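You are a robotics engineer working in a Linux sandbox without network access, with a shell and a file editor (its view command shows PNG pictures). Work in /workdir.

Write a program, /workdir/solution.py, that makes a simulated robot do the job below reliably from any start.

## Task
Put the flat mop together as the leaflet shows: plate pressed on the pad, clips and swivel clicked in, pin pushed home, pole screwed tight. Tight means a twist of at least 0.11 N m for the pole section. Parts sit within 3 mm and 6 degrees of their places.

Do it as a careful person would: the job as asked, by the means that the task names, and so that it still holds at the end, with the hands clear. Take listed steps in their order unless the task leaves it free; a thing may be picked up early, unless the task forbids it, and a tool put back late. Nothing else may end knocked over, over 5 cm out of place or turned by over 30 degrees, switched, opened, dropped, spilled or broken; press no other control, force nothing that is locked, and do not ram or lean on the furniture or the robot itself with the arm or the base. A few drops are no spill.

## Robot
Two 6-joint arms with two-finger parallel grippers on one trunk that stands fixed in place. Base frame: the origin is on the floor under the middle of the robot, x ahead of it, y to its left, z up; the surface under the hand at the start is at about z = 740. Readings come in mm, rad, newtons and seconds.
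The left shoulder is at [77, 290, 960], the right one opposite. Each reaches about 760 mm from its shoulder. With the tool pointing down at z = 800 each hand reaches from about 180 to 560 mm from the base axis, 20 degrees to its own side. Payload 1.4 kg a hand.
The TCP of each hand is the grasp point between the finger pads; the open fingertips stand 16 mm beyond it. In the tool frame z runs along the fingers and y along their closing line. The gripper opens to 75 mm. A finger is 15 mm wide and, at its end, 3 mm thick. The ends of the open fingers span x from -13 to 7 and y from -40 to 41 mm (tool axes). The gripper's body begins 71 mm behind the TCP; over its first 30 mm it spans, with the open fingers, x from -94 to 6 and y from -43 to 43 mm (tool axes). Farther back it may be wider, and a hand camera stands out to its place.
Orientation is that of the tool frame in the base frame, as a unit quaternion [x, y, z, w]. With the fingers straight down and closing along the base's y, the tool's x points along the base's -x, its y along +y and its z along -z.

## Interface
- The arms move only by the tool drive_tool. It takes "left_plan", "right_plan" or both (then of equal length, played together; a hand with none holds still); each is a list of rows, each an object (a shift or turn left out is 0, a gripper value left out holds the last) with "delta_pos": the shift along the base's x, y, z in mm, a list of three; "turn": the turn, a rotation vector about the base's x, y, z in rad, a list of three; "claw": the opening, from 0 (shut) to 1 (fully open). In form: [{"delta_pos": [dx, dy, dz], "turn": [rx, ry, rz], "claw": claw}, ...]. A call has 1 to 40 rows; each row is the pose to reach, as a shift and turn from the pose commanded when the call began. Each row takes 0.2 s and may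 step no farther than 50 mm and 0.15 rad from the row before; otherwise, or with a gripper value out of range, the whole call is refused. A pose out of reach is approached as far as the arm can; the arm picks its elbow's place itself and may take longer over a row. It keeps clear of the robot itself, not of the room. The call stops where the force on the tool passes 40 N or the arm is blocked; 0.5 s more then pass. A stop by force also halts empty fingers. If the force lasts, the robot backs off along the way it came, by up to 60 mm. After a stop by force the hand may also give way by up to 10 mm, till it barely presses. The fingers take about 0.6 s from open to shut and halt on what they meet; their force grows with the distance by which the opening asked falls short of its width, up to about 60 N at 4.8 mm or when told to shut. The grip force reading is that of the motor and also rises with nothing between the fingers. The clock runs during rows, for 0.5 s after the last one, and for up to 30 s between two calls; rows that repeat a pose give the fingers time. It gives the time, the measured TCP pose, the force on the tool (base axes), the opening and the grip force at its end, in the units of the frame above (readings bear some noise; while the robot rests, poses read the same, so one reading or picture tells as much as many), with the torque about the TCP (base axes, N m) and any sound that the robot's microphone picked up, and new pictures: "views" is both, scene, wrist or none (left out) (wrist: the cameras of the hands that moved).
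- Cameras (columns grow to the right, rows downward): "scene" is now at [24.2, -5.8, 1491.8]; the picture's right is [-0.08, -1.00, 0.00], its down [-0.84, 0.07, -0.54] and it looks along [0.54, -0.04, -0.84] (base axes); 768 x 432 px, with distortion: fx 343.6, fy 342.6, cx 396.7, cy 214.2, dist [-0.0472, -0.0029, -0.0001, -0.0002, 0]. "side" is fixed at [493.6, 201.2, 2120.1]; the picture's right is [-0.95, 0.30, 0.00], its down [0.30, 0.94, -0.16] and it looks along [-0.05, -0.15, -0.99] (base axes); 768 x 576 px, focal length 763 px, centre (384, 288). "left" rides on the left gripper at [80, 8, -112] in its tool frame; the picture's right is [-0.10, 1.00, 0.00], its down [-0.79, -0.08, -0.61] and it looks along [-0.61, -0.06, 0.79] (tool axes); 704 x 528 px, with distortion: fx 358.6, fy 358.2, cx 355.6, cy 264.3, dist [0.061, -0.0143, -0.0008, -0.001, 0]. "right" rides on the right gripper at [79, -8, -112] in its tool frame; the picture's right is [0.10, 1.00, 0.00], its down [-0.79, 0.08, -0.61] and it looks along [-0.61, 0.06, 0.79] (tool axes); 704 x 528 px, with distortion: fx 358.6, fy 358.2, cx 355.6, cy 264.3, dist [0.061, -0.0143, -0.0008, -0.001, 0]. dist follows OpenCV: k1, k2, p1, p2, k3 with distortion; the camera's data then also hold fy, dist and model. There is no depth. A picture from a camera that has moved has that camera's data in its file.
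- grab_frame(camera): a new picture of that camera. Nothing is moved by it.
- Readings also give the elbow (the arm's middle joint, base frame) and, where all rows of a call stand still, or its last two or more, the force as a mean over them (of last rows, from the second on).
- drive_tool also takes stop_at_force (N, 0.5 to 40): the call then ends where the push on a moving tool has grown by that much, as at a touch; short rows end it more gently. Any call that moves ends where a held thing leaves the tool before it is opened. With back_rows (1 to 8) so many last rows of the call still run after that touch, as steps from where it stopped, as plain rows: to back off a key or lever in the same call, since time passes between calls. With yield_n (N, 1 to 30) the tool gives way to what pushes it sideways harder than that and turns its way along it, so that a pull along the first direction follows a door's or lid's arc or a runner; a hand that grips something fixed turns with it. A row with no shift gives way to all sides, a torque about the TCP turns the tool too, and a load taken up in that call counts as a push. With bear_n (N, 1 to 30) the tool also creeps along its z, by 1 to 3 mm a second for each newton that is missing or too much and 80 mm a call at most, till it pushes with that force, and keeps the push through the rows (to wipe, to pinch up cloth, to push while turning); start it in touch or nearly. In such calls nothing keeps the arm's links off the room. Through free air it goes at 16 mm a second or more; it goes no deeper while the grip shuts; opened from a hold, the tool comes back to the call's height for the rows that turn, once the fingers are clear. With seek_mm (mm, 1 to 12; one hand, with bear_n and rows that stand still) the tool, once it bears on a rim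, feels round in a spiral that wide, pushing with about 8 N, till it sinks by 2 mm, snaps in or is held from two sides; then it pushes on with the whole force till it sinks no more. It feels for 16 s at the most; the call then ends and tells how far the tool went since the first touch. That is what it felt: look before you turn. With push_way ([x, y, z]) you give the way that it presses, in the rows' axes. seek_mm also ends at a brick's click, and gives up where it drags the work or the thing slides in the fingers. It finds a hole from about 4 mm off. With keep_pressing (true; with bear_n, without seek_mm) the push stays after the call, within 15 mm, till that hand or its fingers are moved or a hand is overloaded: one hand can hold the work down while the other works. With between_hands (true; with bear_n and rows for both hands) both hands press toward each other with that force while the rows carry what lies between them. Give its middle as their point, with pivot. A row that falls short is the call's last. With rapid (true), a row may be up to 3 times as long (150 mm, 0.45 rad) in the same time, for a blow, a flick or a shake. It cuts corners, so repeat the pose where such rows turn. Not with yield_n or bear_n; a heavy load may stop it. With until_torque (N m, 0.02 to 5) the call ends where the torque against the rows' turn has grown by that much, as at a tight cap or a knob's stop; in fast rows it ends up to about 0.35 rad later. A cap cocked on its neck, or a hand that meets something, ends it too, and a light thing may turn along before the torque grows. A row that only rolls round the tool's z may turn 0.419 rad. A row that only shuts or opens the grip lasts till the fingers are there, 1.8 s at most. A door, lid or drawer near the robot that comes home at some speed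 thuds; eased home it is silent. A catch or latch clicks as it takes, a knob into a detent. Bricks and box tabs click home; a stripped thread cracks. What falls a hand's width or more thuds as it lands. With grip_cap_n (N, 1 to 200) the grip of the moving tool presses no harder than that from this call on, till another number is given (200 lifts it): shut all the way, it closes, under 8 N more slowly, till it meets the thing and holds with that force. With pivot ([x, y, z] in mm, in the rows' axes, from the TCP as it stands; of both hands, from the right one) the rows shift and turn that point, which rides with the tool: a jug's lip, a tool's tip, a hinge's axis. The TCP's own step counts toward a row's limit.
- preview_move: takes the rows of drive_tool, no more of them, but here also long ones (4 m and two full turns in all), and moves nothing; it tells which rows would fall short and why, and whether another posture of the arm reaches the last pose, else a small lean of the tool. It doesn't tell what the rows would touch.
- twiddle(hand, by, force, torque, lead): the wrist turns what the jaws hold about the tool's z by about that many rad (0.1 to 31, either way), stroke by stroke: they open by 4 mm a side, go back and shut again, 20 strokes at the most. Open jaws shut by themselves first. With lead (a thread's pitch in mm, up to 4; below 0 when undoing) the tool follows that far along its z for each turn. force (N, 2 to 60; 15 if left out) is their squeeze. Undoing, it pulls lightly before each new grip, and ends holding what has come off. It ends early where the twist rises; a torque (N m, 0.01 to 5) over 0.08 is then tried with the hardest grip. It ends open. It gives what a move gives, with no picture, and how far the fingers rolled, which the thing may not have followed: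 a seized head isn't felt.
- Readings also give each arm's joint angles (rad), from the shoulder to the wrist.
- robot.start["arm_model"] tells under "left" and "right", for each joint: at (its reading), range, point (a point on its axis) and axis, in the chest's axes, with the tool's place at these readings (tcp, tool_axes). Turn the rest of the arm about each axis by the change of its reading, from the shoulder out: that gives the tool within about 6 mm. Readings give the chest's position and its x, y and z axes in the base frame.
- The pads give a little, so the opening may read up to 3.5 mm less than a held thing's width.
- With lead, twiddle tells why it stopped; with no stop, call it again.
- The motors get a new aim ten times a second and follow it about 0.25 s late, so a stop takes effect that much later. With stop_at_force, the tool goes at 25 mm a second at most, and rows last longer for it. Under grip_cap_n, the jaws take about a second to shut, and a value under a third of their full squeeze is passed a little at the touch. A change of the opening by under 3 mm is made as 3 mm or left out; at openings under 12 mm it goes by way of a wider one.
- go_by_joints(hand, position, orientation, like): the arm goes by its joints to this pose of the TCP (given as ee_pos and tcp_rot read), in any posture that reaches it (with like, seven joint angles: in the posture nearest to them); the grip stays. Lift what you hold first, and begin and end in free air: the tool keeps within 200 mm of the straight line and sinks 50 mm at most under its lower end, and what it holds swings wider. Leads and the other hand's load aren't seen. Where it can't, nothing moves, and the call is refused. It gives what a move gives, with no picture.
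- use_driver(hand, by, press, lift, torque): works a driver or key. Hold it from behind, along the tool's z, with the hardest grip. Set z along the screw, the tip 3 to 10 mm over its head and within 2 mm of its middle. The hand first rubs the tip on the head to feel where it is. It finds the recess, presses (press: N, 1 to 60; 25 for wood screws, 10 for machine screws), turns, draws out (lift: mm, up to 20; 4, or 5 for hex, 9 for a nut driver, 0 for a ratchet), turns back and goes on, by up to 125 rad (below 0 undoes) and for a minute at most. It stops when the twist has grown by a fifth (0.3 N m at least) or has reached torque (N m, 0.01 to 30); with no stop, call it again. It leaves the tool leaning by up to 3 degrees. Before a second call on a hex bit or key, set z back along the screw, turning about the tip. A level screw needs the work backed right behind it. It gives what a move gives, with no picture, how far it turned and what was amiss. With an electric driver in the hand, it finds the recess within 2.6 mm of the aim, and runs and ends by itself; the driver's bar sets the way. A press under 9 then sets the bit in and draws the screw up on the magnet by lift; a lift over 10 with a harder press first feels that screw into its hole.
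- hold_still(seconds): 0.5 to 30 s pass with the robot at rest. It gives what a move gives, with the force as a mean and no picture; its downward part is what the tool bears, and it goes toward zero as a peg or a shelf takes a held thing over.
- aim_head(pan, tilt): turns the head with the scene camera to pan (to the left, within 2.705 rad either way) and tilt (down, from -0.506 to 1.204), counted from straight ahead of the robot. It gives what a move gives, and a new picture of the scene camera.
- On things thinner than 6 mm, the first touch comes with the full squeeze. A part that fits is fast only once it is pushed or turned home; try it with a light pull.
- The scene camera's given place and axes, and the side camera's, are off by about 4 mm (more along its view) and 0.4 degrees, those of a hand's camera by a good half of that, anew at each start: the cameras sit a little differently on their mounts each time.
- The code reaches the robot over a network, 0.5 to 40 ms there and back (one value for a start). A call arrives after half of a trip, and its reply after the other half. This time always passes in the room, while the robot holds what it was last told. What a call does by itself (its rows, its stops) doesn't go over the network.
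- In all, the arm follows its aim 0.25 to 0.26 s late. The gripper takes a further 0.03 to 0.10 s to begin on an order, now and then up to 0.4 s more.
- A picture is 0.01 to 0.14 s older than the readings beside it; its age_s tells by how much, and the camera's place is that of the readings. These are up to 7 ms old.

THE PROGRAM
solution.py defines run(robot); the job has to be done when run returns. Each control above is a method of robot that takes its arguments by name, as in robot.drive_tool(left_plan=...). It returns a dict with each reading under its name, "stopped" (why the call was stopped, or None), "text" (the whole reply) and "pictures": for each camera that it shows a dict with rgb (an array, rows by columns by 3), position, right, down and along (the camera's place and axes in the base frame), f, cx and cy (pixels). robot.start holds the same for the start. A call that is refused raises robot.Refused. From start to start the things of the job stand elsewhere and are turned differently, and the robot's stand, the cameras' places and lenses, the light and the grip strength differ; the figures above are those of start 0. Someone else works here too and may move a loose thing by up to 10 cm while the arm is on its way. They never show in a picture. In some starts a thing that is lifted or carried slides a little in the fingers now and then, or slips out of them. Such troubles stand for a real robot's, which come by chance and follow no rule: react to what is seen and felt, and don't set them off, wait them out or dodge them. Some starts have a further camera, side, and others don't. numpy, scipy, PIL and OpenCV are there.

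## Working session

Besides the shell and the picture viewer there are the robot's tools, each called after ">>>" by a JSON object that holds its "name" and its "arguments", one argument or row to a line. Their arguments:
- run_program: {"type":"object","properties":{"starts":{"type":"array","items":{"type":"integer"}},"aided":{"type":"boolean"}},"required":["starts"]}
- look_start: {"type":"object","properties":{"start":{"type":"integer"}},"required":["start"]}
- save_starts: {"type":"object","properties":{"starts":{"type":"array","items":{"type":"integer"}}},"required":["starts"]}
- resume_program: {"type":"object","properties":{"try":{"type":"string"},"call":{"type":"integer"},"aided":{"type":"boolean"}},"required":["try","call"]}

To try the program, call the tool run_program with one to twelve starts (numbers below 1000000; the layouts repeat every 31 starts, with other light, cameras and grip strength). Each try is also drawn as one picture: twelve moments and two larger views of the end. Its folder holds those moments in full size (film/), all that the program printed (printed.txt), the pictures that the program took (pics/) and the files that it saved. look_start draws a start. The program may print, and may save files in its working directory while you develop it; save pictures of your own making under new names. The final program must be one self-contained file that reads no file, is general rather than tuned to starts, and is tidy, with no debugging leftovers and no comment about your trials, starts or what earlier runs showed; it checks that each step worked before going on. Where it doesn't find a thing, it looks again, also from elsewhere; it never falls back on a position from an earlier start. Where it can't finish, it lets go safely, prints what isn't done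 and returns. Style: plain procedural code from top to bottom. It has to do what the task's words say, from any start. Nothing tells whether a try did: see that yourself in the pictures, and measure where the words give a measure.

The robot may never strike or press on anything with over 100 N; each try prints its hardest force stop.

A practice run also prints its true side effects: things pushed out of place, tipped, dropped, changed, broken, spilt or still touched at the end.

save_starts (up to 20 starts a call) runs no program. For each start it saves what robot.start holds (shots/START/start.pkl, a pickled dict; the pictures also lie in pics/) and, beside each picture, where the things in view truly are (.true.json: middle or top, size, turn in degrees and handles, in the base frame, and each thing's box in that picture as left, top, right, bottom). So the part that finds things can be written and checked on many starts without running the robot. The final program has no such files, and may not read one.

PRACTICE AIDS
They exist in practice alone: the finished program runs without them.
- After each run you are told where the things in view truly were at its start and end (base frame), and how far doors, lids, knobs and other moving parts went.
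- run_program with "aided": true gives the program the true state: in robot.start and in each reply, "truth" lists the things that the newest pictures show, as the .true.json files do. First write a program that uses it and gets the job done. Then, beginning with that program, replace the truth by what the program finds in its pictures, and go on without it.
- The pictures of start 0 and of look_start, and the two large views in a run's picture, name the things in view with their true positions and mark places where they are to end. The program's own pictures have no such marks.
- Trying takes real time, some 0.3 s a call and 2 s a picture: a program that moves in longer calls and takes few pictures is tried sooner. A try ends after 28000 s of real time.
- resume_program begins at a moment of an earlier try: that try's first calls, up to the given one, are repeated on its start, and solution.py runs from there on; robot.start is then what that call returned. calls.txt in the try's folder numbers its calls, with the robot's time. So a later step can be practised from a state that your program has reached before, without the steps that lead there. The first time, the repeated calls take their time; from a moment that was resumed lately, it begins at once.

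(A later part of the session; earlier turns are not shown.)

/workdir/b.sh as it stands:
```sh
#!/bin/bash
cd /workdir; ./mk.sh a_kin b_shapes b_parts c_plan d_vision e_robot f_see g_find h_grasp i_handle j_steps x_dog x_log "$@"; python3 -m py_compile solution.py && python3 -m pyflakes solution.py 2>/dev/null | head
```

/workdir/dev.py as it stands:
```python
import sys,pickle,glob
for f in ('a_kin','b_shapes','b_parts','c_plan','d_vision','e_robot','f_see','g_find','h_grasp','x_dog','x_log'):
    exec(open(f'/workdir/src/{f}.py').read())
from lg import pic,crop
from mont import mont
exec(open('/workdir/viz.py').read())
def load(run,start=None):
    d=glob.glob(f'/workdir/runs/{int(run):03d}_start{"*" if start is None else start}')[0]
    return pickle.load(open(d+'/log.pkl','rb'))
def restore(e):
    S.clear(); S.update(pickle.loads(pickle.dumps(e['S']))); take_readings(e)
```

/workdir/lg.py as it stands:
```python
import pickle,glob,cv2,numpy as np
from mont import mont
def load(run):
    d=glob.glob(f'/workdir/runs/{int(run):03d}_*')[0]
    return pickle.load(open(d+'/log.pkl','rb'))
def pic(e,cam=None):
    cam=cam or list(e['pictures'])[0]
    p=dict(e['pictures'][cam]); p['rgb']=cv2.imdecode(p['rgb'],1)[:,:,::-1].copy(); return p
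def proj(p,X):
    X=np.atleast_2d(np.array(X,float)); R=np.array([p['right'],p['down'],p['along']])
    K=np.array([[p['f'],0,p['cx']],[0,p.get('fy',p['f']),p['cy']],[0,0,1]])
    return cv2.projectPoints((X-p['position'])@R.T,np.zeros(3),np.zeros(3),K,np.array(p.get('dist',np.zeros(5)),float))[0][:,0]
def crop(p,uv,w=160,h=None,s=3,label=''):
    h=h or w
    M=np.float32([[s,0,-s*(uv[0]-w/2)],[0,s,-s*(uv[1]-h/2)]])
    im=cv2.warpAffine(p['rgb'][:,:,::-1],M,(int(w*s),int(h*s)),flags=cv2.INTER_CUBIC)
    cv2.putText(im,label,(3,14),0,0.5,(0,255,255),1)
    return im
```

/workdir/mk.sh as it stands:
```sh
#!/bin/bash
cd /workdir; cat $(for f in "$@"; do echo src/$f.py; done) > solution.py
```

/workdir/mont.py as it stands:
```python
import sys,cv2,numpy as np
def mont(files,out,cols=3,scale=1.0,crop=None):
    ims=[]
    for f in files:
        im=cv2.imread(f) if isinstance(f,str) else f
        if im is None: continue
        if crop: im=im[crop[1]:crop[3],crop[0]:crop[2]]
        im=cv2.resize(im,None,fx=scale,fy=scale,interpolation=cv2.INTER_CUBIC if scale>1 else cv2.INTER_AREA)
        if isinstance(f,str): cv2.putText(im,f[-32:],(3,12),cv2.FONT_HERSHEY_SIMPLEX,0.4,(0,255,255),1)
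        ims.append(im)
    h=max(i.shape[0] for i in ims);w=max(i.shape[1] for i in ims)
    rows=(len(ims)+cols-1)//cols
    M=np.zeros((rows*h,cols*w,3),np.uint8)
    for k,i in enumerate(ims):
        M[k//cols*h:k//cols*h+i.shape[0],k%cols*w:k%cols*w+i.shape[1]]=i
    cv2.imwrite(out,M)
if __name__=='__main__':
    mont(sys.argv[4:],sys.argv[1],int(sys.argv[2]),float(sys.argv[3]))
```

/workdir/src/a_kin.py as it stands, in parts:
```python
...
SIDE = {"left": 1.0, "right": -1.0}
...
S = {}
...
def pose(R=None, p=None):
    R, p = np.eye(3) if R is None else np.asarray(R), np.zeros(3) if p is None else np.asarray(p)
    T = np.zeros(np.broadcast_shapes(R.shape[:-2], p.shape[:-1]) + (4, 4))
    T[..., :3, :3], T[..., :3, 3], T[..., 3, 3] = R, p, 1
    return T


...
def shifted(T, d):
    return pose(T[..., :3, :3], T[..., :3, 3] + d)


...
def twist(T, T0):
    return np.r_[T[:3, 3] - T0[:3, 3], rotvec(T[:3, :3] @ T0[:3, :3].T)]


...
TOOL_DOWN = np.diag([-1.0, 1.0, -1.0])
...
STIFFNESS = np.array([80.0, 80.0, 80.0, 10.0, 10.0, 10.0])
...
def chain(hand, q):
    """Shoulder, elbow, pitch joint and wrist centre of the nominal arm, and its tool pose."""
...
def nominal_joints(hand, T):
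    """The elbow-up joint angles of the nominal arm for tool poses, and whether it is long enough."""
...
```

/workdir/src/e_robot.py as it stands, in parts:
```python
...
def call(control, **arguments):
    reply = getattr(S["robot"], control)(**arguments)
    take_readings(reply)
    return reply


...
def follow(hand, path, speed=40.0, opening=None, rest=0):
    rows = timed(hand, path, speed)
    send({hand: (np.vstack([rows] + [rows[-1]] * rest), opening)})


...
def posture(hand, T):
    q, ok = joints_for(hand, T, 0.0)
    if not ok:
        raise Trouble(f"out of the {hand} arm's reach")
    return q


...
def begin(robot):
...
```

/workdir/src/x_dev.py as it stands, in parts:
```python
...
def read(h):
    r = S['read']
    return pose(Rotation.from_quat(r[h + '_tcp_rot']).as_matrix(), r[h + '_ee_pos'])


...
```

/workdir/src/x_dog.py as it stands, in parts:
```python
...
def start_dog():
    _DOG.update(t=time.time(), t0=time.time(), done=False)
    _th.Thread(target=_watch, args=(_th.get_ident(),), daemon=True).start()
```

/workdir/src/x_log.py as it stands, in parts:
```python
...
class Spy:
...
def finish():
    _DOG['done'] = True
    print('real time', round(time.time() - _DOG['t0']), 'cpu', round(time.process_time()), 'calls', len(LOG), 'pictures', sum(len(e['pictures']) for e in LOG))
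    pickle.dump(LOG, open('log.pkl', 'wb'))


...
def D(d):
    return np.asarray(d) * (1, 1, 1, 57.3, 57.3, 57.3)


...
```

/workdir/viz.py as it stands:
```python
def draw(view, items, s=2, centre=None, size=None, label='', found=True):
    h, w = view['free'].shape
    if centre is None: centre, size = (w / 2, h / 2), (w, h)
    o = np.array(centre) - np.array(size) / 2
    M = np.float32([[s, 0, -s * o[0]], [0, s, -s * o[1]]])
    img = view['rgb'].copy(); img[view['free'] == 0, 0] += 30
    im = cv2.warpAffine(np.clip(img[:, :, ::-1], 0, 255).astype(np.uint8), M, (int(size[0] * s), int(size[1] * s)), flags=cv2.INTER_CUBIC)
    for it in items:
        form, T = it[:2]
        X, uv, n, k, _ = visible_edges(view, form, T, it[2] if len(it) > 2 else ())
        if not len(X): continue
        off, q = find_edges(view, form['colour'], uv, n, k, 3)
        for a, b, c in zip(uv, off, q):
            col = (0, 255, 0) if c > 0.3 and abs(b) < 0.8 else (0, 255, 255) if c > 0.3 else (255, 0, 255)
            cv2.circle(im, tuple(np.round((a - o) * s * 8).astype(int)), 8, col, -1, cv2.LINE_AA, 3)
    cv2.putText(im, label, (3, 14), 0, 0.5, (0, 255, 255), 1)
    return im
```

```bash
cd /workdir; cat > t11.py <<'EOF'
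exec(open('dev.py').read())
L=load(11,3); d=np.degrees
h='right'
for trial in (0,3,5,8,13):
    print('ABCDE'[trial%5])
    for k in range(6):
        i=2+trial*6+k
        c0=L[i]['S']['cmd'][h]; restore(L[i-1]); q0=S['q'][h]
        restore(L[i]); q=S['q'][h]; c=L[i+1]['S']['cmd'][h]
        print(i,'dcmd',d(c-c0),'dq',d(q-q0),'lag',d(c-q),'cart',D(twist(chain(h,c)[4],S['read'][h])), round(L[i]['time']-L[i-1]['time'],2), len(L[i]['kw']['right_plan']))
EOF
python3 t11.py; sed -n 1,12p runs/011_start3/calls.txt | cut -c1-600
```

```text
A
2 dcmd [  0.48   8.12 -12.83   9.48   3.98   0.2 ] dq [  0.27   7.9  -12.5    8.71   3.86   0.27] lag [ 0.3   0.74 -0.69  0.37  0.49  0.02] cart [ 0.46  0.9  -2.22 -0.62  0.24  0.32] 1.3 4
3 dcmd [ 0.3   0.74 -0.69  0.37  0.49  0.02] dq [ 0.21  0.85 -0.88  0.54  0.29 -0.01] lag [ 0.4   0.63 -0.5   0.21  0.68  0.05] cart [ 0.3   1.1  -2.04 -0.77  0.09  0.42] 1.2 3
4 dcmd [ 0.1  -0.11  0.19 -0.17  0.2   0.03] dq [ 0.31  0.16 -0.44  0.2   0.62  0.  ] lag [ 0.19  0.36  0.14 -0.16  0.26  0.07] cart [-0.16  0.57 -2.78 -0.36  0.15  0.14] 1.1 3
5 dcmd [-0.21 -0.27  0.64 -0.37 -0.42  0.03] dq [-0.07  0.02  0.84 -0.51 -0.12 -0.01] lag [ 0.06  0.07 -0.07 -0.03 -0.05  0.11] cart [ 0.1   0.41 -0.16  0.04 -0.04 -0.12] 1.1 3
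6 dcmd [-0.13 -0.29 -0.21  0.14 -0.3   0.04] dq [-0.11 -0.05 -0.23 -0.02 -0.07  0.  ] lag [ 0.03 -0.18 -0.04  0.13 -0.28  0.15] cart [-0.41  0.88  1.55  0.33 -0.03 -0.21] 1.2 3
7 dcmd [-0.03 -0.24  0.03  0.16 -0.24  0.04] dq [-0.01 -0.02  0.02  0.12 -0.1   0.1 ] lag [ 0.01 -0.4  -0.03  0.17 -0.41  0.09] cart [-0.71  0.94  2.99  0.46 -0.11 -0.17] 1.1 3
D
20 dcmd [ 1.93  1.56 -3.3   2.28  3.51  3.69] dq [ 1.53  0.1  -3.35  2.06  2.88  3.  ] lag [ 0.31  0.54 -0.37  0.31  0.45  0.53] cart [-0.07  1.19 -1.86 -0.59  0.23 -0.19] 1.3 4
21 dcmd [0.2  0.55 0.4  0.27 0.35 0.35] dq [ 0.21  0.41 -0.09  0.28  0.4   0.61] lag [0.3  0.68 0.12 0.3  0.4  0.27] cart [-1.91  0.17 -4.37 -0.76  0.81  0.  ] 1.9 7
22 dcmd [ 0.1   0.13 -0.28  0.03  0.05 -0.08] dq [ 0.22  0.51 -0.55  0.55  0.19 -0.01] lag [ 0.18  0.31  0.39 -0.22  0.26  0.2 ] cart [-0.94  0.21 -3.35 -0.41  0.35 -0.05] 2.0 7
23 dcmd [-0.12 -0.37  0.27 -0.52 -0.14 -0.07] dq [-0.1  -0.57  0.55 -1.01 -0.16 -0.25] lag [0.16 0.51 0.1  0.26 0.28 0.37] cart [-1.48 -0.09 -3.41 -0.54  0.71 -0.21] 1.9 7
24 dcmd [-0.02  0.2  -0.28  0.48  0.02  0.17] dq [-0.12  0.12 -0.34  0.66  0.03  0.46] lag [0.25 0.59 0.16 0.09 0.26 0.09] cart [-1.57  0.28 -4.12 -0.57  0.74  0.17] 1.9 7
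25 dcmd [ 0.1   0.08  0.06 -0.18 -0.01 -0.28] dq [ 0.19  0.08  0.02 -0.3   0.02 -0.5 ] lag [0.16 0.58 0.2  0.21 0.23 0.3 ] cart [-2.07  0.04 -4.05 -0.55  0.82 -0.14] 2.0 7
A
32 dcmd [  3.75  -6.09   8.71 -10.87   1.78   3.76] dq [  3.43  -5.72   8.36 -10.75   1.48   3.27] lag [ 0.13 -0.68  0.43 -0.26  0.24  0.45] cart [-0.79  0.34  2.24 -0.   -0.48 -0.33] 1.3 4
33 dcmd [ 0.13 -0.68  0.43 -0.26  0.24  0.45] dq [ 0.02 -0.6   0.59 -0.44  0.02  0.45] lag [ 0.25 -0.77  0.26 -0.08  0.46  0.45] cart [-0.69  0.37  3.34 -0.13 -0.69 -0.21] 1.1 3
34 dcmd [ 0.11 -0.08 -0.17  0.18  0.22 -0.  ] dq [ 0.   -0.01  0.01  0.06  0.    0.  ] lag [ 0.36 -0.84  0.09  0.04  0.68  0.45] cart [-0.66  0.44  4.37 -0.31 -0.83 -0.12] 1.2 3
35 dcmd [ 0.11 -0.07 -0.17  0.12  0.22 -0.  ] dq [ 0.27 -0.03 -0.06  0.06  0.42  0.06] lag [ 0.2  -0.88 -0.03  0.1   0.48  0.38] cart [-0.16  0.1   5.14 -0.11 -0.9  -0.24] 1.2 3
36 dcmd [-0.16 -0.04 -0.12  0.06 -0.2  -0.07] dq [-0.02 -0.06 -0.02  0.17 -0.   -0.02] lag [ 0.05 -0.86 -0.12 -0.02  0.28  0.34] cart [ 0.72  0.14  5.49  0.1  -0.93 -0.31] 1.1 3
37 dcmd [-0.15  0.02 -0.09 -0.12 -0.2  -0.05] dq [ 0.02 -0.07 -0.09 -0.12  0.04  0.02] lag [-0.12 -0.78 -0.12 -0.01  0.04  0.26] cart [ 0.93 -0.28  5.01  0.35 -0.81 -0.37] 1.2 3
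D
50 dcmd [ -0.37   4.41 -10.81   7.81  -4.42   2.29] dq [ -0.24   4.25 -10.64   7.53  -4.35   2.1 ] lag [-0.14  0.52 -0.49  0.34 -0.44  0.37] cart [ 0.27  0.52 -1.2   0.28  0.51 -0.51] 1.3 4
51 dcmd [0.2  0.55 0.4  0.27 0.35 0.35] dq [-0.11  0.48 -0.51  0.43 -0.29  0.5 ] lag [0.16 0.6  0.42 0.19 0.2  0.22] cart [-2.58 -0.49 -5.25 -0.62  1.06 -0.07] 1.9 7
52 dcmd [-0.04  0.05  0.02 -0.08 -0.15 -0.13] dq [-0.03  0.1   0.34 -0.09 -0.26  0.03] lag [0.16 0.54 0.1  0.19 0.31 0.06] cart [-1.41 -0.3  -3.93 -0.6   0.65  0.03] 2.0 7
53 dcmd [-0.   -0.06 -0.32  0.    0.11 -0.16] dq [-0.03 -0.13 -0.36  0.05  0.1  -0.23] lag [0.19 0.6  0.14 0.13 0.32 0.14] cart [-1.38  0.04 -4.63 -0.66  0.72  0.06] 1.9 7
54 dcmd [ 0.03  0.07  0.04 -0.05  0.01  0.08] dq [ 0.05 -0.    0.21 -0.29  0.02 -0.12] lag [ 0.16  0.67 -0.02  0.37  0.31  0.34] cart [-1.61 -0.36 -4.16 -0.69  0.88 -0.22] 1.9 7
55 dcmd [-0.03  0.07 -0.16  0.23 -0.01  0.2 ] dq [-0.07  0.22 -0.65  0.68  0.01  0.4 ] lag [ 0.2   0.53  0.46 -0.08  0.29  0.14] cart [-1.86 -0.17 -5.34 -0.62  0.78  0.02] 2.0 7
D
80 dcmd [ 4.36  3.05 -6.66  8.66  4.68  1.7 ] dq [ 4.12  2.73 -6.31  8.22  4.62  1.41] lag [ 0.2   0.45 -0.25  0.16  0.36  0.45] cart [-0.01  0.73 -1.81 -0.46  0.15 -0.24] 1.3 4
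81 dcmd [0.2  0.55 0.4  0.27 0.35 0.35] dq [ 0.17  0.71 -0.55  0.54  0.2   0.41] lag [ 0.23  0.28  0.71 -0.11  0.51  0.39] cart [-2.66 -0.7  -4.49 -0.78  0.57 -0.14] 2.0 7
82 dcmd [ 0.03 -0.27  0.31 -0.38  0.16  0.04] dq [ 0.   -0.24  0.71 -0.45  0.27  0.26] lag [ 0.25  0.26  0.31 -0.04  0.39  0.17] cart [-1.38  0.14 -2.86 -0.56  0.32  0.07] 1.9 7
83 dcmd [ 0.02 -0.03 -0.4   0.07 -0.11 -0.22] dq [ 0.19 -0.19 -0.52 -0.06  0.13 -0.13] lag [0.08 0.43 0.42 0.09 0.15 0.09] cart [-2.11 -0.39 -4.05 -0.46  0.72  0.07] 1.9 7
84 dcmd [-0.17  0.17  0.11  0.13 -0.24 -0.09] dq [-0.31  0.25 -0.02  0.33 -0.41 -0.24] lag [ 0.22  0.34  0.55 -0.11  0.32  0.24] cart [-2.26 -0.17 -4.39 -0.61  0.62 -0.  ] 1.9 7
85 dcmd [ 0.14 -0.08  0.13 -0.2   0.17  0.16] dq [ 0.1  -0.02 -0.05 -0.01  0.19  0.21] lag [ 0.26  0.28  0.73 -0.3   0.3   0.18] cart [-2.37  0.05 -4.82 -0.6   0.52  0.09] 2.0 7
1 5.4 s drive_tool
2 6.7 s drive_tool
3 7.9 s drive_tool
4 9.0 s drive_tool
5 10.1 s drive_tool
6 11.3 s drive_tool
7 12.4 s drive_tool
8 13.8 s drive_tool
9 17.4 s drive_tool
10 20.9 s drive_tool
11 24.4 s drive_tool
12 27.9 s drive_tool
```

```bash
cd /workdir; cat > t12.py <<'EOF'
exec(open('dev.py').read())
L=load(10); d=np.degrees
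h='right'
print([k for k in L[3] if k not in ('S',)])
rows=[]
for i in range(3,121,3):
    restore(L[i]); q=S['q'][h]; lag=S['cmd'][h]-q
    T=chain(h,q)[4]; J=np.array([twist(U,T) for U in chain(h,q+1e-5*np.eye(6))[4]]).T/1e-5
    F=np.array(L[i].get(h+'_mean force',L[i][h+'_contact_force'])); M=np.array(L[i][h+'_wrist_torque'])
    tau=J.T@np.r_[F/1000,M]
    pred=np.linalg.solve(J.T,STIFFNESS*lag)
    rows.append(np.r_[d(lag),d(-tau/STIFFNESS)])
    if i<50: print(d(lag),d(-tau/STIFFNESS),F,-pred[:3]*1000,M,-pred[3:])
rows=np.array(rows)
for j in range(6): print(j,np.polyfit(rows[:,j],rows[:,6+j],1),np.corrcoef(rows[:,j],rows[:,6+j])[0,1], rows[:,6+j].std())
EOF
python3 t12.py
```

```text
['stopped', 'time', 'left_ee_pos', 'left_tcp_rot', 'left_contact_force', 'left_mean force', 'left_wrist_torque', 'left_opening', 'left_finger_force', 'left_joint angles', 'left_elbow', 'right_ee_pos', 'right_tcp_rot', 'right_contact_force', 'right_mean force', 'right_wrist_torque', 'right_opening', 'right_finger_force', 'right_joint angles', 'right_elbow', 'chest position', 'chest axes', 'head pan, tilt', 'pictures', 'call', 'kw']
[-0.23  0.45 -0.33 -0.11 -0.52 -0.02] [-0.07 -0.08 -0.28 -1.72  0.02 -0.01] [-1.1  -0.65 -0.43] [-4.16 -2.51 -1.93] [-0.03 -0.01 -0.03] [ 0.58 -0.91 -0.12]
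[-0.22  0.43 -0.28 -0.42 -0.08  0.07] [-0.1  -0.07 -0.28 -1.65  0.33  0.11] [-1.2  -0.61 -0.48] [-3.74 -2.18 -1.42] [ 0.02  0.   -0.01] [ 0.52 -0.75 -0.1 ]
[-0.16 -0.76  0.02 -0.15  0.19 -0.22] [ 0.01 -0.    0.19  1.41  0.3  -0.33] [0.74 0.83 0.15] [2.77 3.45 0.4 ] [ 0.01  0.03 -0.02] [-0.78  0.73  0.1 ]
[ 0.28 -0.13 -0.14  0.08 -0.11 -0.39] [ 0.03  0.03  0.24  1.54  0.12 -0.4 ] [0.83 0.87 0.33] [ 0.47 -0.86 -0.84] [-0.01  0.01 -0.03] [ 0.16  0.07 -0.1 ]
[ 0.1  -0.63 -0.29 -0.42 -0.29  0.15] [-0.   -0.19 -0.17 -0.22 -0.27  0.15] [ 0.02 -0.07 -0.78] [ 1.45  0.72 -1.22] [-0.04  0.02  0.02] [-0.27  0.38  0.06]
[0.   0.32 0.28 0.24 0.01 0.09] [-0.02  0.06  0.05  0.03 -0.05  0.23] [0.05 0.01 0.27] [0.13 0.05 1.4 ] [-0.01 -0.01  0.04] [ 0.   -0.05  0.02]
[-0.39  0.2  -0.47  0.46 -0.25 -0.18] [-0.08 -0.12 -0.28 -1.21  0.03  0.15] [-0.94 -0.56 -0.79] [-4.34 -1.79 -3.2 ] [ 0.01 -0.03  0.  ] [ 0.57 -0.93 -0.13]
[-0.27  0.25 -0.41  0.25 -0.13 -0.34] [-0.04 -0.16 -0.36 -1.81 -0.19  0.21] [-0.96 -0.82 -0.8 ] [-3.92 -1.94 -2.7 ] [-0.04  0.01  0.  ] [ 0.56 -0.81 -0.15]
[ 0.19  0.13  0.01 -0.33  0.21 -0.43] [-0.04 -0.03 -0.19 -1.25  0.22  0.14] [-0.74 -0.58 -0.26] [-0.06 -0.82  0.23] [0.02 0.02 0.  ] [ 0.15  0.02 -0.11]
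[-0.01 -0.53 -0.15 -0.12  0.06  0.03] [ 0.02 -0.09 -0.04  0.27 -0.33  0.12] [ 0.24  0.02 -0.4 ] [ 1.34  1.37 -0.63] [-0.02 -0.01  0.02] [-0.33  0.37  0.06]
[-0.1   0.24 -0.24 -0.07 -0.36 -0.28] [-0.03 -0.07 -0.28 -1.73 -0.05  0.22] [-0.95 -0.88 -0.48] [-2.51 -1.62 -1.52] [0. 0. 0.] [ 0.38 -0.55 -0.13]
[ 0.19  0.32 -0.19 -0.08 -0.35 -0.14] [-0.03 -0.1  -0.34 -1.86 -0.24  0.34] [-1.05 -1.1  -0.76] [-1.69 -2.64 -1.28] [ 0.01 -0.03  0.01] [ 0.56 -0.43 -0.14]
[-0.02  0.24  0.12 -0.28 -0.33  0.06] [-0.05 -0.09 -0.26 -1.64  0.01  0.21] [-0.8  -0.63 -0.38] [-0.35 -0.25  0.84] [-0.04  0.03  0.01] [-0.02 -0.12 -0.  ]
[-0.18 -0.49  0.24 -0.2  -0.32  0.02] [-0.04  0.12  0.33  1.98  0.26 -0.22] [0.75 1.13 0.6 ] [2.65 3.59 1.89] [ 0.01 -0.04  0.01] [-0.92  0.6   0.17]
[-0.34  0.43 -0.11  0.29 -0.09 -0.32] [-0.06  0.05 -0.05 -0.65  0.24 -0.08] [-0.54 -0.14  0.13] [-3.43 -1.06 -1.13] [ 0.   -0.01 -0.02] [ 0.38 -0.75 -0.14]
[-0.36  0.48  0.22  0.03  0.16 -0.2 ] [-0.06  0.09  0.01 -0.53  0.26  0.32] [-0.32 -0.17  0.39] [-1.93  0.39  1.1 ] [0.01 0.01 0.05] [ 0.01 -0.41 -0.04]
0 [ 0.14 -0.01] 0.5843865314919696 0.04825749275161773
1 [ 0.02 -0.01] 0.08755030439348753 0.07618370903460106
2 [ 0.52 -0.02] 0.623623020278207 0.1914495857246629
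3 [ 0.19 -0.14] 0.03599656788665767 1.0966791468847064
4 [0.25 0.02] 0.27565128370215536 0.21202072235935032
5 [0.2  0.05] 0.24012541917828822 0.19293417943027058
```

```bash
cd /workdir; cat > src/e7.py <<'EOF'

def run(robot):
    start_dog(); robot = Spy(robot); begin(robot)
    try:
        h = 'right'
        follow(h, [posture(h, pose(TOOL_DOWN, (400, 150 * SIDE[h], 930)))], 20)
        P0 = S['read'][h].copy()
        for label, d, n, calls in (('zero', (0, 0, 0), 1, 5), ('zero3', (0, 0, 0), 3, 3), ('tiny', (0, 0.02, 0), 1, 6), ('y.5', (0, 0.5, 0), 1, 22), ('x.5', (0.5, 0, 0), 1, 22), ('z-.5', (0, 0, -0.5), 1, 22), ('y-2/4', (0, -2, 0), 4, 10)):
            print(label)
            for k in range(calls):
                b = S['read'][h].copy(); q = S['q'][h]
                call('drive_tool', right_plan=[{'delta_pos': [v * (i + 1) / n for v in d]} for i in range(n)])
                S['aim'][h] = shifted(S['aim'][h], np.array(d))
                print('   moved', D(twist(S['read'][h], b)), 'lag', D(twist(S['aim'][h], S['read'][h])), np.degrees(nominal_joints(h, S['aim'][h])[0] - S['q'][h]))
    finally:
        finish()
EOF
./b.sh e7
```

```text
(no output)
```

>>> {"name": "run_program", "arguments": {
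  "starts": [3],
  "aided": true
}}

```text
start 3: the program ran to its end; ended at 79 s after 91 calls; force stops 0; side effects: none; picture: runs/012_start3/film.png
truly, at the start (base frame, mm): mop pad middle [422.0, -52.0, 744.0], turned -99.0 degrees; mop plate middle [242.0, -43.0, 752.0], turned -97.0 degrees; pole socket middle [438.0, -520.0, 782.0], turned -65.0 degrees; hinge pin middle [524.0, -323.0, 748.0], turned -38.0 degrees; end clip middle [265.0, 194.0, 751.0], turned 87.0 degrees; end clip middle [335.0, 376.0, 751.0], turned -89.0 degrees; swivel fork middle [455.0, 202.0, 753.0], turned 126.0 degrees; pole section middle [341.0, -396.0, 885.0], turned -124.0 degrees; mop parts holder middle [363.0, -363.0, 758.0], turned -124.0 degrees; mop leaflet middle [656.0, -17.0, 873.0], turned -89.0 degrees
truly, at the end (base frame, mm): mop pad middle [422.0, -52.0, 744.0], turned -99.0 degrees; mop plate middle [242.0, -43.0, 752.0], turned -97.0 degrees; pole socket middle [438.0, -520.0, 782.0], turned -65.0 degrees; hinge pin middle [524.0, -323.0, 748.0], turned -38.0 degrees; end clip middle [265.0, 194.0, 751.0], turned 87.0 degrees; end clip middle [335.0, 376.0, 751.0], turned -89.0 degrees; swivel fork middle [455.0, 202.0, 753.0], turned 126.0 degrees; pole section middle [341.0, -396.0, 885.0], turned -124.0 degrees; mop parts holder middle [363.0, -363.0, 758.0], turned -124.0 degrees; mop leaflet middle [656.0, -17.0, 873.0], turned -89.0 degrees
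  ] lag [ 0.29 -1.01 -4.04 -0.56  0.36  0.23] [ 0.01  0.62 -0.03 -0.04  0.39 -0.17]
   moved [ 0.   0.  -0.1  0.   0.   0. ] lag [ 0.29 -1.01 -4.44 -0.56  0.36  0.23] [ 0.01  0.63  0.06 -0.14  0.39 -0.17]
   moved [ 0.5   0.   -0.3  -0.   -0.11 -0.  ] lag [-0.21 -1.01 -4.64 -0.56  0.48  0.23] [ 0.04  0.63  0.15 -0.12  0.37 -0.16]
   moved [-0.1   0.8  -0.2  -0.   -0.    0.11] lag [-0.11 -1.81 -4.94 -0.56  0.48  0.11] [-0.05  0.57  0.28 -0.17  0.37 -0.16]
   moved [ 0.  -0.3 -0.2  0.   0.   0. ] lag [-0.11 -1.51 -5.24 -0.56  0.48  0.11] [-0.03  0.59  0.34 -0.25  0.37 -0.15]
   moved [ 0.3   1.   -0.2   0.11 -0.12  0.11] lag [-0.41 -2.51 -5.54 -0.67  0.59 -0.  ] [-0.13  0.59  0.42 -0.19  0.4  -0.14]
   moved [ 0.1  -1.   -1.1  -0.11  0.   -0.23] lag [-0.51 -1.51 -4.94 -0.56  0.59  0.23] [-0.02  0.62  0.25 -0.07  0.35 -0.2 ]
   moved [0. 0. 0. 0. 0. 0.] lag [-0.51 -1.51 -5.44 -0.56  0.59  0.23] [-0.02  0.62  0.3  -0.18  0.29 -0.2 ]
   moved [ 0.   0.  -0.1  0.   0.   0. ] lag [-0.51 -1.51 -5.84 -0.56  0.59  0.23] [-0.02  0.63  0.39 -0.28  0.29 -0.2 ]
   moved [-0.5  -0.1  -1.8   0.    0.11  0.  ] lag [-0.01 -1.41 -4.54 -0.56  0.48  0.23] [-0.02  0.63  0.14 -0.14  0.31 -0.19]
y-2/4
   moved [ 0.3  -0.9  -0.2  -0.   -0.    0.11] lag [-0.31 -2.51 -4.34 -0.56  0.48  0.11] [-0.18  0.44  0.37 -0.18  0.31 -0.27]
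   moved [-0.6  -1.3  -1.9  -0.11  0.23  0.  ] lag [ 0.29 -3.21 -2.44 -0.44  0.25  0.11] [-0.26  0.24  0.24 -0.11  0.3  -0.37]
   moved [-0.2  -2.8  -1.3  -0.11  0.23  0.  ] lag [ 0.49 -2.41 -1.14 -0.33  0.02  0.11] [-0.2   0.06  0.16 -0.07  0.29 -0.31]
   moved [-0.1  -1.6  -0.9  -0.11  0.11  0.  ] lag [ 0.59 -2.81 -0.24 -0.21 -0.1   0.11] [-0.28 -0.13  0.23 -0.14  0.26 -0.36]
   moved [ 0.3  -2.1  -0.5   0.    0.11  0.  ] lag [ 0.29 -2.71  0.26 -0.21 -0.21  0.11] [-0.21 -0.31  0.37 -0.18  0.28 -0.33]
   moved [ 0.   -2.2  -1.2  -0.11  0.11  0.  ] lag [ 0.29 -2.51  1.46 -0.1  -0.33  0.11] [-0.19 -0.45  0.32 -0.12  0.24 -0.31]
   moved [-0.2  -2.4  -1.5   0.    0.34  0.  ] lag [ 0.49 -2.11  2.96 -0.1  -0.67  0.11] [-0.19 -0.68  0.29 -0.17  0.3  -0.28]
   moved [-0.1  -1.3   0.2  -0.   -0.11 -0.  ] lag [ 0.59 -2.81  2.76 -0.1  -0.56  0.11] [-0.26 -0.67  0.36 -0.17  0.28 -0.38]
   moved [ 0.   -2.8  -0.5   0.    0.11  0.  ] lag [ 0.59 -2.01  3.26 -0.1  -0.67  0.11] [-0.13 -0.67  0.22 -0.14  0.3  -0.24]
   moved [ 0.2 -0.8 -0.2  0.   0.   0. ] lag [ 0.39 -3.21  3.46 -0.1  -0.67  0.11] [-0.27 -0.83  0.45 -0.15  0.29 -0.39]
real time 46 cpu 1 calls 92 pictures 4
```

```bash
cd /workdir; cat runs/012_start3/printed.txt
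```

```text
zero
   moved [ 0.   0.1 -0.1  0.   0.   0. ] lag [ 1.19  1.37 -2.34 -0.33  0.02 -0.  ] [ 0.26  0.54 -0.28 -0.15  0.35  0.26]
   moved [0. 0. 0. 0. 0. 0.] lag [ 1.19  1.37 -2.34 -0.33  0.02 -0.  ] [ 0.26  0.54 -0.28 -0.15  0.35  0.26]
   moved [0. 0. 0. 0. 0. 0.] lag [ 1.19  1.37 -2.34 -0.33  0.02 -0.  ] [ 0.26  0.54 -0.28 -0.15  0.35  0.26]
   moved [0.  0.1 0.  0.  0.  0. ] lag [ 1.19  1.27 -2.34 -0.33  0.02 -0.  ] [ 0.25  0.54 -0.27 -0.15  0.35  0.25]
   moved [0. 0. 0. 0. 0. 0.] lag [ 1.19  1.27 -2.34 -0.33  0.02 -0.  ] [ 0.25  0.54 -0.27 -0.15  0.35  0.25]
zero3
   moved [0.1 0.  0.  0.  0.  0. ] lag [ 1.09  1.27 -2.34 -0.33  0.02 -0.  ] [ 0.25  0.47 -0.26 -0.16  0.35  0.25]
   moved [0.  0.1 0.  0.  0.  0. ] lag [ 1.09  1.17 -2.34 -0.33  0.02 -0.  ] [ 0.22  0.47 -0.25 -0.16  0.35  0.24]
   moved [0. 0. 0. 0. 0. 0.] lag [ 1.09  1.17 -2.34 -0.33  0.02 -0.  ] [ 0.22  0.47 -0.25 -0.16  0.35  0.24]
tiny
   moved [0. 0. 0. 0. 0. 0.] lag [ 1.09  1.19 -2.34 -0.33  0.02 -0.  ] [ 0.22  0.47 -0.25 -0.16  0.35  0.25]
   moved [0.  0.1 0.  0.  0.  0. ] lag [ 1.09  1.11 -2.34 -0.33  0.02 -0.  ] [ 0.22  0.47 -0.25 -0.16  0.35  0.24]
   moved [0. 0. 0. 0. 0. 0.] lag [ 1.09  1.13 -2.34 -0.33  0.02 -0.  ] [ 0.22  0.47 -0.25 -0.16  0.35  0.25]
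   moved [0. 0. 0. 0. 0. 0.] lag [ 1.09  1.15 -2.34 -0.33  0.02 -0.  ] [ 0.22  0.47 -0.25 -0.16  0.35  0.25]
   moved [0. 0. 0. 0. 0. 0.] lag [ 1.09  1.17 -2.34 -0.33  0.02 -0.  ] [ 0.22  0.47 -0.26 -0.16  0.35  0.25]
   moved [0.  0.1 0.  0.  0.  0. ] lag [ 1.09  1.09 -2.34 -0.33  0.02 -0.  ] [ 0.22  0.47 -0.25 -0.16  0.35  0.25]
y.5
   moved [0.1 0.  0.  0.  0.  0. ] lag [ 0.99  1.59 -2.34 -0.33  0.02 -0.  ] [ 0.29  0.5  -0.3  -0.14  0.35  0.31]
   moved [-0.3  0.7 -0.1  0.   0.   0. ] lag [ 1.29  1.39 -2.24 -0.33  0.02 -0.  ] [ 0.24  0.55 -0.39 -0.1   0.35  0.24]
   moved [0. 0. 0. 0. 0. 0.] lag [ 1.29  1.89 -2.24 -0.33  0.02 -0.  ] [ 0.31  0.6  -0.46 -0.07  0.35  0.3 ]
   moved [-0.4  0.7  0.2  0.   0.   0. ] lag [ 1.69  1.69 -2.44 -0.33  0.02 -0.  ] [ 0.26  0.66 -0.48 -0.06  0.35  0.26]
   moved [0. 0. 0. 0. 0. 0.] lag [ 1.69  2.19 -2.44 -0.33  0.02 -0.  ] [ 0.32  0.7  -0.55 -0.04  0.35  0.32]
   moved [ 0.6  0.7 -0.3  0.   0.   0. ] lag [ 1.09  1.99 -2.14 -0.33  0.02 -0.  ] [ 0.3   0.62 -0.47 -0.03  0.35  0.3 ]
   moved [0.  0.4 0.1 0.  0.  0. ] lag [ 1.09  2.09 -2.24 -0.33  0.02 -0.  ] [ 0.34  0.65 -0.5  -0.03  0.35  0.34]
   moved [-0.1  0.3  0.   0.   0.   0. ] lag [ 1.19  2.29 -2.24 -0.33  0.02 -0.  ] [ 0.35  0.69 -0.57 -0.    0.35  0.35]
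   moved [-0.1  0.4  0.   0.   0.   0. ] lag [ 1.29  2.39 -2.24 -0.33  0.02 -0.  ] [ 0.39  0.73 -0.63  0.02  0.35  0.39]
   moved [-0.4   0.4   0.1   0.11 -0.    0.  ] lag [ 1.69  2.49 -2.34 -0.44  0.02 -0.  ] [ 0.38  0.83 -0.77  0.08  0.4   0.38]
   moved [ 0.1  1.5 -0.2  0.   0.   0. ] lag [ 1.59  1.49 -2.14 -0.44  0.02 -0.  ] [ 0.26  0.68 -0.63  0.09  0.4   0.26]
   moved [0.  0.1 0.1 0.  0.  0. ] lag [ 1.59  1.89 -2.24 -0.44  0.02 -0.  ] [ 0.32  0.72 -0.69  0.1   0.4   0.32]
   moved [ 0.   0.9 -0.1  0.   0.   0. ] lag [ 1.59  1.49 -2.14 -0.44  0.02 -0.  ] [ 0.27  0.73 -0.71  0.12  0.4   0.27]
   moved [ 1.   0.7 -0.2  0.   0.   0. ] lag [ 0.59  1.29 -1.94 -0.44  0.02 -0.  ] [ 0.31  0.54 -0.37  0.08  0.4   0.31]
   moved [0.1 0.  0.1 0.  0.  0. ] lag [ 0.49  1.79 -2.04 -0.44  0.02 -0.  ] [ 0.38  0.58 -0.42  0.09  0.4   0.38]
   moved [0.  0.6 0.  0.  0.  0. ] lag [ 0.49  1.69 -2.04 -0.44  0.02 -0.  ] [ 0.35  0.54 -0.39  0.1   0.4   0.35]
   moved [-0.1   0.8  -0.1  -0.   -0.11 -0.  ] lag [ 0.59  1.39 -1.94 -0.44  0.13 -0.  ] [ 0.29  0.56 -0.48  0.2   0.38  0.29]
   moved [ 0.4  1.  -0.2  0.   0.   0. ] lag [ 0.19  0.89 -1.74 -0.44  0.13 -0.  ] [ 0.27  0.48 -0.38  0.2   0.38  0.27]
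   moved [0.1 0.  0.  0.  0.  0. ] lag [ 0.09  1.39 -1.74 -0.44  0.13 -0.  ] [ 0.34  0.52 -0.43  0.22  0.38  0.34]
   moved [-0.6  1.1  0.   0.   0.   0. ] lag [ 0.69  0.79 -1.74 -0.44  0.13 -0.  ] [ 0.2   0.59 -0.54  0.26  0.38  0.2 ]
   moved [0. 0. 0. 0. 0. 0.] lag [ 0.69  1.29 -1.74 -0.44  0.13 -0.  ] [ 0.27  0.64 -0.56  0.29  0.38  0.26]
   moved [ 0.1  0.1 -0.3  0.   0.   0. ] lag [ 0.59  1.69 -1.44 -0.44  0.13 -0.  ] [ 0.33  0.61 -0.64  0.28  0.38  0.32]
x.5
   moved [0. 0. 0. 0. 0. 0.] lag [ 1.09  1.69 -1.44 -0.44  0.13 -0.  ] [ 0.3   0.73 -0.82  0.35  0.38  0.3 ]
   moved [1.4 0.4 0.6 0.  0.  0. ] lag [ 0.19  1.29 -2.04 -0.44  0.13 -0.  ] [ 0.28  0.52 -0.31  0.1   0.38  0.28]
   moved [ 0.1  0.2 -0.3  0.   0.   0. ] lag [ 0.59  1.09 -1.74 -0.44  0.13 -0.  ] [ 0.25  0.61 -0.5   0.19  0.38  0.25]
   moved [0.  0.  0.1 0.  0.  0. ] lag [ 1.09  1.09 -1.84 -0.44  0.13 -0.  ] [ 0.22  0.73 -0.67  0.25  0.38  0.22]
   moved [ 1.   0.5 -0.3  0.   0.   0. ] lag [ 0.59  0.59 -1.54 -0.44  0.13 -0.  ] [ 0.19  0.54 -0.47  0.27  0.38  0.19]
   moved [0.1 0.  0.  0.  0.  0. ] lag [ 0.99  0.59 -1.54 -0.44  0.13 -0.  ] [ 0.17  0.64 -0.64  0.33  0.38  0.16]
   moved [0. 0. 0. 0. 0. 0.] lag [ 1.49  0.59 -1.54 -0.44  0.13 -0.  ] [ 0.14  0.76 -0.82  0.4   0.38  0.14]
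   moved [ 1.3  -0.1   1.1   0.11 -0.11 -0.  ] lag [ 0.69  0.69 -2.64 -0.56  0.25 -0.  ] [ 0.17  0.67 -0.46  0.23  0.41  0.16]
   moved [ 0.1   0.1  -0.1  -0.11 -0.   -0.  ] lag [ 1.09  0.59 -2.54 -0.44  0.25 -0.  ] [ 0.11  0.75 -0.57  0.21  0.36  0.11]
   moved [0.1  0.   0.1  0.11 0.   0.  ] lag [ 1.49  0.59 -2.64 -0.56  0.25 -0.  ] [ 0.11  0.88 -0.77  0.3   0.41  0.11]
   moved [ 1.    0.7  -1.2  -0.11  0.11  0.  ] lag [ 0.99 -0.11 -1.44 -0.44  0.13 -0.  ] [ 0.11  0.62 -0.61  0.36  0.38  0.05]
   moved [0. 0. 0. 0. 0. 0.] lag [ 1.49 -0.11 -1.44 -0.44  0.13 -0.  ] [ 0.09  0.74 -0.75  0.43  0.38  0.03]
   moved [1.2 0.2 0.  0.  0.  0. ] lag [ 0.79 -0.31 -1.44 -0.44  0.13 -0.  ] [ 0.08  0.56 -0.55  0.3   0.38  0.02]
   moved [0. 0. 0. 0. 0. 0.] lag [ 1.29 -0.31 -1.44 -0.44  0.13 -0.  ] [ 0.05  0.68 -0.74  0.37  0.38 -0.01]
   moved [0.9 0.4 0.6 0.  0.  0. ] lag [ 0.89 -0.71 -2.04 -0.44  0.13 -0.  ] [ 0.03  0.51 -0.32  0.15  0.38 -0.03]
   moved [ 0.3  -0.3   0.    0.    0.   -0.11] lag [ 1.09 -0.41 -2.04 -0.44  0.13  0.11] [ 0.03  0.58 -0.43  0.16  0.38 -0.08]
   moved [0. 0. 0. 0. 0. 0.] lag [ 1.59 -0.41 -2.04 -0.44  0.13  0.11] [ 0.01  0.73 -0.63  0.23  0.38 -0.11]
   moved [ 0.6 -0.1  0.1  0.   0.   0. ] lag [ 1.49 -0.31 -2.14 -0.44  0.13  0.11] [ 0.06  0.7  -0.62  0.25  0.38 -0.06]
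   moved [0.1 0.  0.  0.  0.  0. ] lag [ 1.89 -0.31 -2.14 -0.44  0.13  0.11] [ 0.04  0.81 -0.79  0.32  0.38 -0.08]
   moved [ 0.7   0.2   0.    0.    0.   -0.11] lag [ 1.69 -0.51 -2.14 -0.44  0.13  0.23] [ 0.02  0.73 -0.73  0.28  0.38 -0.15]
   moved [0.5 0.1 0.  0.  0.  0. ] lag [ 1.69 -0.61 -2.14 -0.44  0.13  0.23] [ 0.    0.76 -0.68  0.29  0.38 -0.17]
   moved [ 0.4  0.1 -0.1  0.   0.   0. ] lag [ 1.79 -0.71 -2.04 -0.44  0.13  0.23] [-0.02  0.71 -0.72  0.29  0.38 -0.19]
z-.5
   moved [0.1 0.  0.1 0.  0.  0. ] lag [ 1.69 -0.71 -2.64 -0.44  0.13  0.23] [-0.02  0.7  -0.58  0.16  0.38 -0.19]
   moved [ 0.  -0.1 -1.1  0.   0.   0. ] lag [ 1.69 -0.61 -2.04 -0.44  0.13  0.23] [-0.01  0.65 -0.6   0.17  0.38 -0.18]
   moved [ 0.2   0.8   0.   -0.   -0.12  0.11] lag [ 1.49 -1.41 -2.54 -0.44  0.25  0.11] [-0.07  0.64 -0.46  0.18  0.36 -0.24]
   moved [-0.1  -0.2  -0.1   0.    0.11  0.  ] lag [ 1.59 -1.21 -2.94 -0.44  0.13  0.11] [-0.05  0.6  -0.31 -0.01  0.38 -0.17]
   moved [0. 0. 0. 0. 0. 0.] lag [ 1.59 -1.21 -3.44 -0.44  0.13  0.11] [-0.05  0.61 -0.2  -0.13  0.38 -0.17]
   moved [ 0.5   0.2  -0.2  -0.   -0.11 -0.  ] lag [ 1.09 -1.41 -3.74 -0.44  0.25  0.11] [-0.06  0.6  -0.08 -0.09  0.36 -0.17]
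   moved [0. 0. 0. 0. 0. 0.] lag [ 1.09 -1.41 -4.24 -0.44  0.25  0.11] [-0.06  0.6   0.02 -0.21  0.36 -0.17]
   moved [ 1.   -0.1  -0.1   0.11 -0.23 -0.  ] lag [ 0.09 -1.31 -4.64 -0.56  0.48  0.11] [-0.02  0.63  0.1  -0.07  0.37 -0.14]
   moved [ 0.   -0.1  -0.1   0.    0.   -0.11] lag [ 0.09 -1.21 -5.04 -0.56  0.48  0.23] [-0.01  0.64  0.18 -0.16  0.37 -0.18]
   moved [ 0.  -0.1 -0.1  0.   0.   0. ] lag [ 0.09 -1.11 -5.44 -0.56  0.48  0.23] [-0.    0.65  0.24 -0.26  0.37 -0.18]
   moved [ 0.3  0.1 -1.   0.   0.   0. ] lag [-0.21 -1.21 -4.94 -0.56  0.48  0.23] [ 0.03  0.61  0.25 -0.14  0.37 -0.18]
   moved [ 0.   0.  -0.1  0.   0.   0. ] lag [-0.21 -1.21 -5.34 -0.56  0.48  0.23] [ 0.03  0.61  0.34 -0.24  0.37 -0.18]
   moved [-0.5  -0.2  -1.8   0.    0.11  0.  ] lag [ 0.29 -1.01 -4.04 -0.56  0.36  0.23] [ 0.01  0.62 -0.03 -0.04  0.39 -0.17]
   moved [ 0.   0.  -0.1  0.   0.   0. ] lag [ 0.29 -1.01 -4.44 -0.56  0.36  0.23] [ 0.01  0.63  0.06 -0.14  0.39 -0.17]
   moved [ 0.5   0.   -0.3  -0.   -0.11 -0.  ] lag [-0.21 -1.01 -4.64 -0.56  0.48  0.23] [ 0.04  0.63  0.15 -0.12  0.37 -0.16]
   moved [-0.1   0.8  -0.2  -0.   -0.    0.11] lag [-0.11 -1.81 -4.94 -0.56  0.48  0.11] [-0.05  0.57  0.28 -0.17  0.37 -0.16]
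   moved [ 0.  -0.3 -0.2  0.   0.   0. ] lag [-0.11 -1.51 -5.24 -0.56  0.48  0.11] [-0.03  0.59  0.34 -0.25  0.37 -0.15]
   moved [ 0.3   1.   -0.2   0.11 -0.12  0.11] lag [-0.41 -2.51 -5.54 -0.67  0.59 -0.  ] [-0.13  0.59  0.42 -0.19  0.4  -0.14]
   moved [ 0.1  -1.   -1.1  -0.11  0.   -0.23] lag [-0.51 -1.51 -4.94 -0.56  0.59  0.23] [-0.02  0.62  0.25 -0.07  0.35 -0.2 ]
   moved [0. 0. 0. 0. 0. 0.] lag [-0.51 -1.51 -5.44 -0.56  0.59  0.23] [-0.02  0.62  0.3  -0.18  0.29 -0.2 ]
   moved [ 0.   0.  -0.1  0.   0.   0. ] lag [-0.51 -1.51 -5.84 -0.56  0.59  0.23] [-0.02  0.63  0.39 -0.28  0.29 -0.2 ]
   moved [-0.5  -0.1  -1.8   0.    0.11  0.  ] lag [-0.01 -1.41 -4.54 -0.56  0.48  0.23] [-0.02  0.63  0.14 -0.14  0.31 -0.19]
y-2/4
   moved [ 0.3  -0.9  -0.2  -0.   -0.    0.11] lag [-0.31 -2.51 -4.34 -0.56  0.48  0.11] [-0.18  0.44  0.37 -0.18  0.31 -0.27]
   moved [-0.6  -1.3  -1.9  -0.11  0.23  0.  ] lag [ 0.29 -3.21 -2.44 -0.44  0.25  0.11] [-0.26  0.24  0.24 -0.11  0.3  -0.37]
   moved [-0.2  -2.8  -1.3  -0.11  0.23  0.  ] lag [ 0.49 -2.41 -1.14 -0.33  0.02  0.11] [-0.2   0.06  0.16 -0.07  0.29 -0.31]
   moved [-0.1  -1.6  -0.9  -0.11  0.11  0.  ] lag [ 0.59 -2.81 -0.24 -0.21 -0.1   0.11] [-0.28 -0.13  0.23 -0.14  0.26 -0.36]
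   moved [ 0.3  -2.1  -0.5   0.    0.11  0.  ] lag [ 0.29 -2.71  0.26 -0.21 -0.21  0.11] [-0.21 -0.31  0.37 -0.18  0.28 -0.33]
   moved [ 0.   -2.2  -1.2  -0.11  0.11  0.  ] lag [ 0.29 -2.51  1.46 -0.1  -0.33  0.11] [-0.19 -0.45  0.32 -0.12  0.24 -0.31]
   moved [-0.2  -2.4  -1.5   0.    0.34  0.  ] lag [ 0.49 -2.11  2.96 -0.1  -0.67  0.11] [-0.19 -0.68  0.29 -0.17  0.3  -0.28]
   moved [-0.1  -1.3   0.2  -0.   -0.11 -0.  ] lag [ 0.59 -2.81  2.76 -0.1  -0.56  0.11] [-0.26 -0.67  0.36 -0.17  0.28 -0.38]
   moved [ 0.   -2.8  -0.5   0.    0.11  0.  ] lag [ 0.59 -2.01  3.26 -0.1  -0.67  0.11] [-0.13 -0.67  0.22 -0.14  0.3  -0.24]
   moved [ 0.2 -0.8 -0.2  0.   0.   0. ] lag [ 0.39 -3.21  3.46 -0.1  -0.67  0.11] [-0.27 -0.83  0.45 -0.15  0.29 -0.39]
real time 46 cpu 1 calls 92 pictures 4
```

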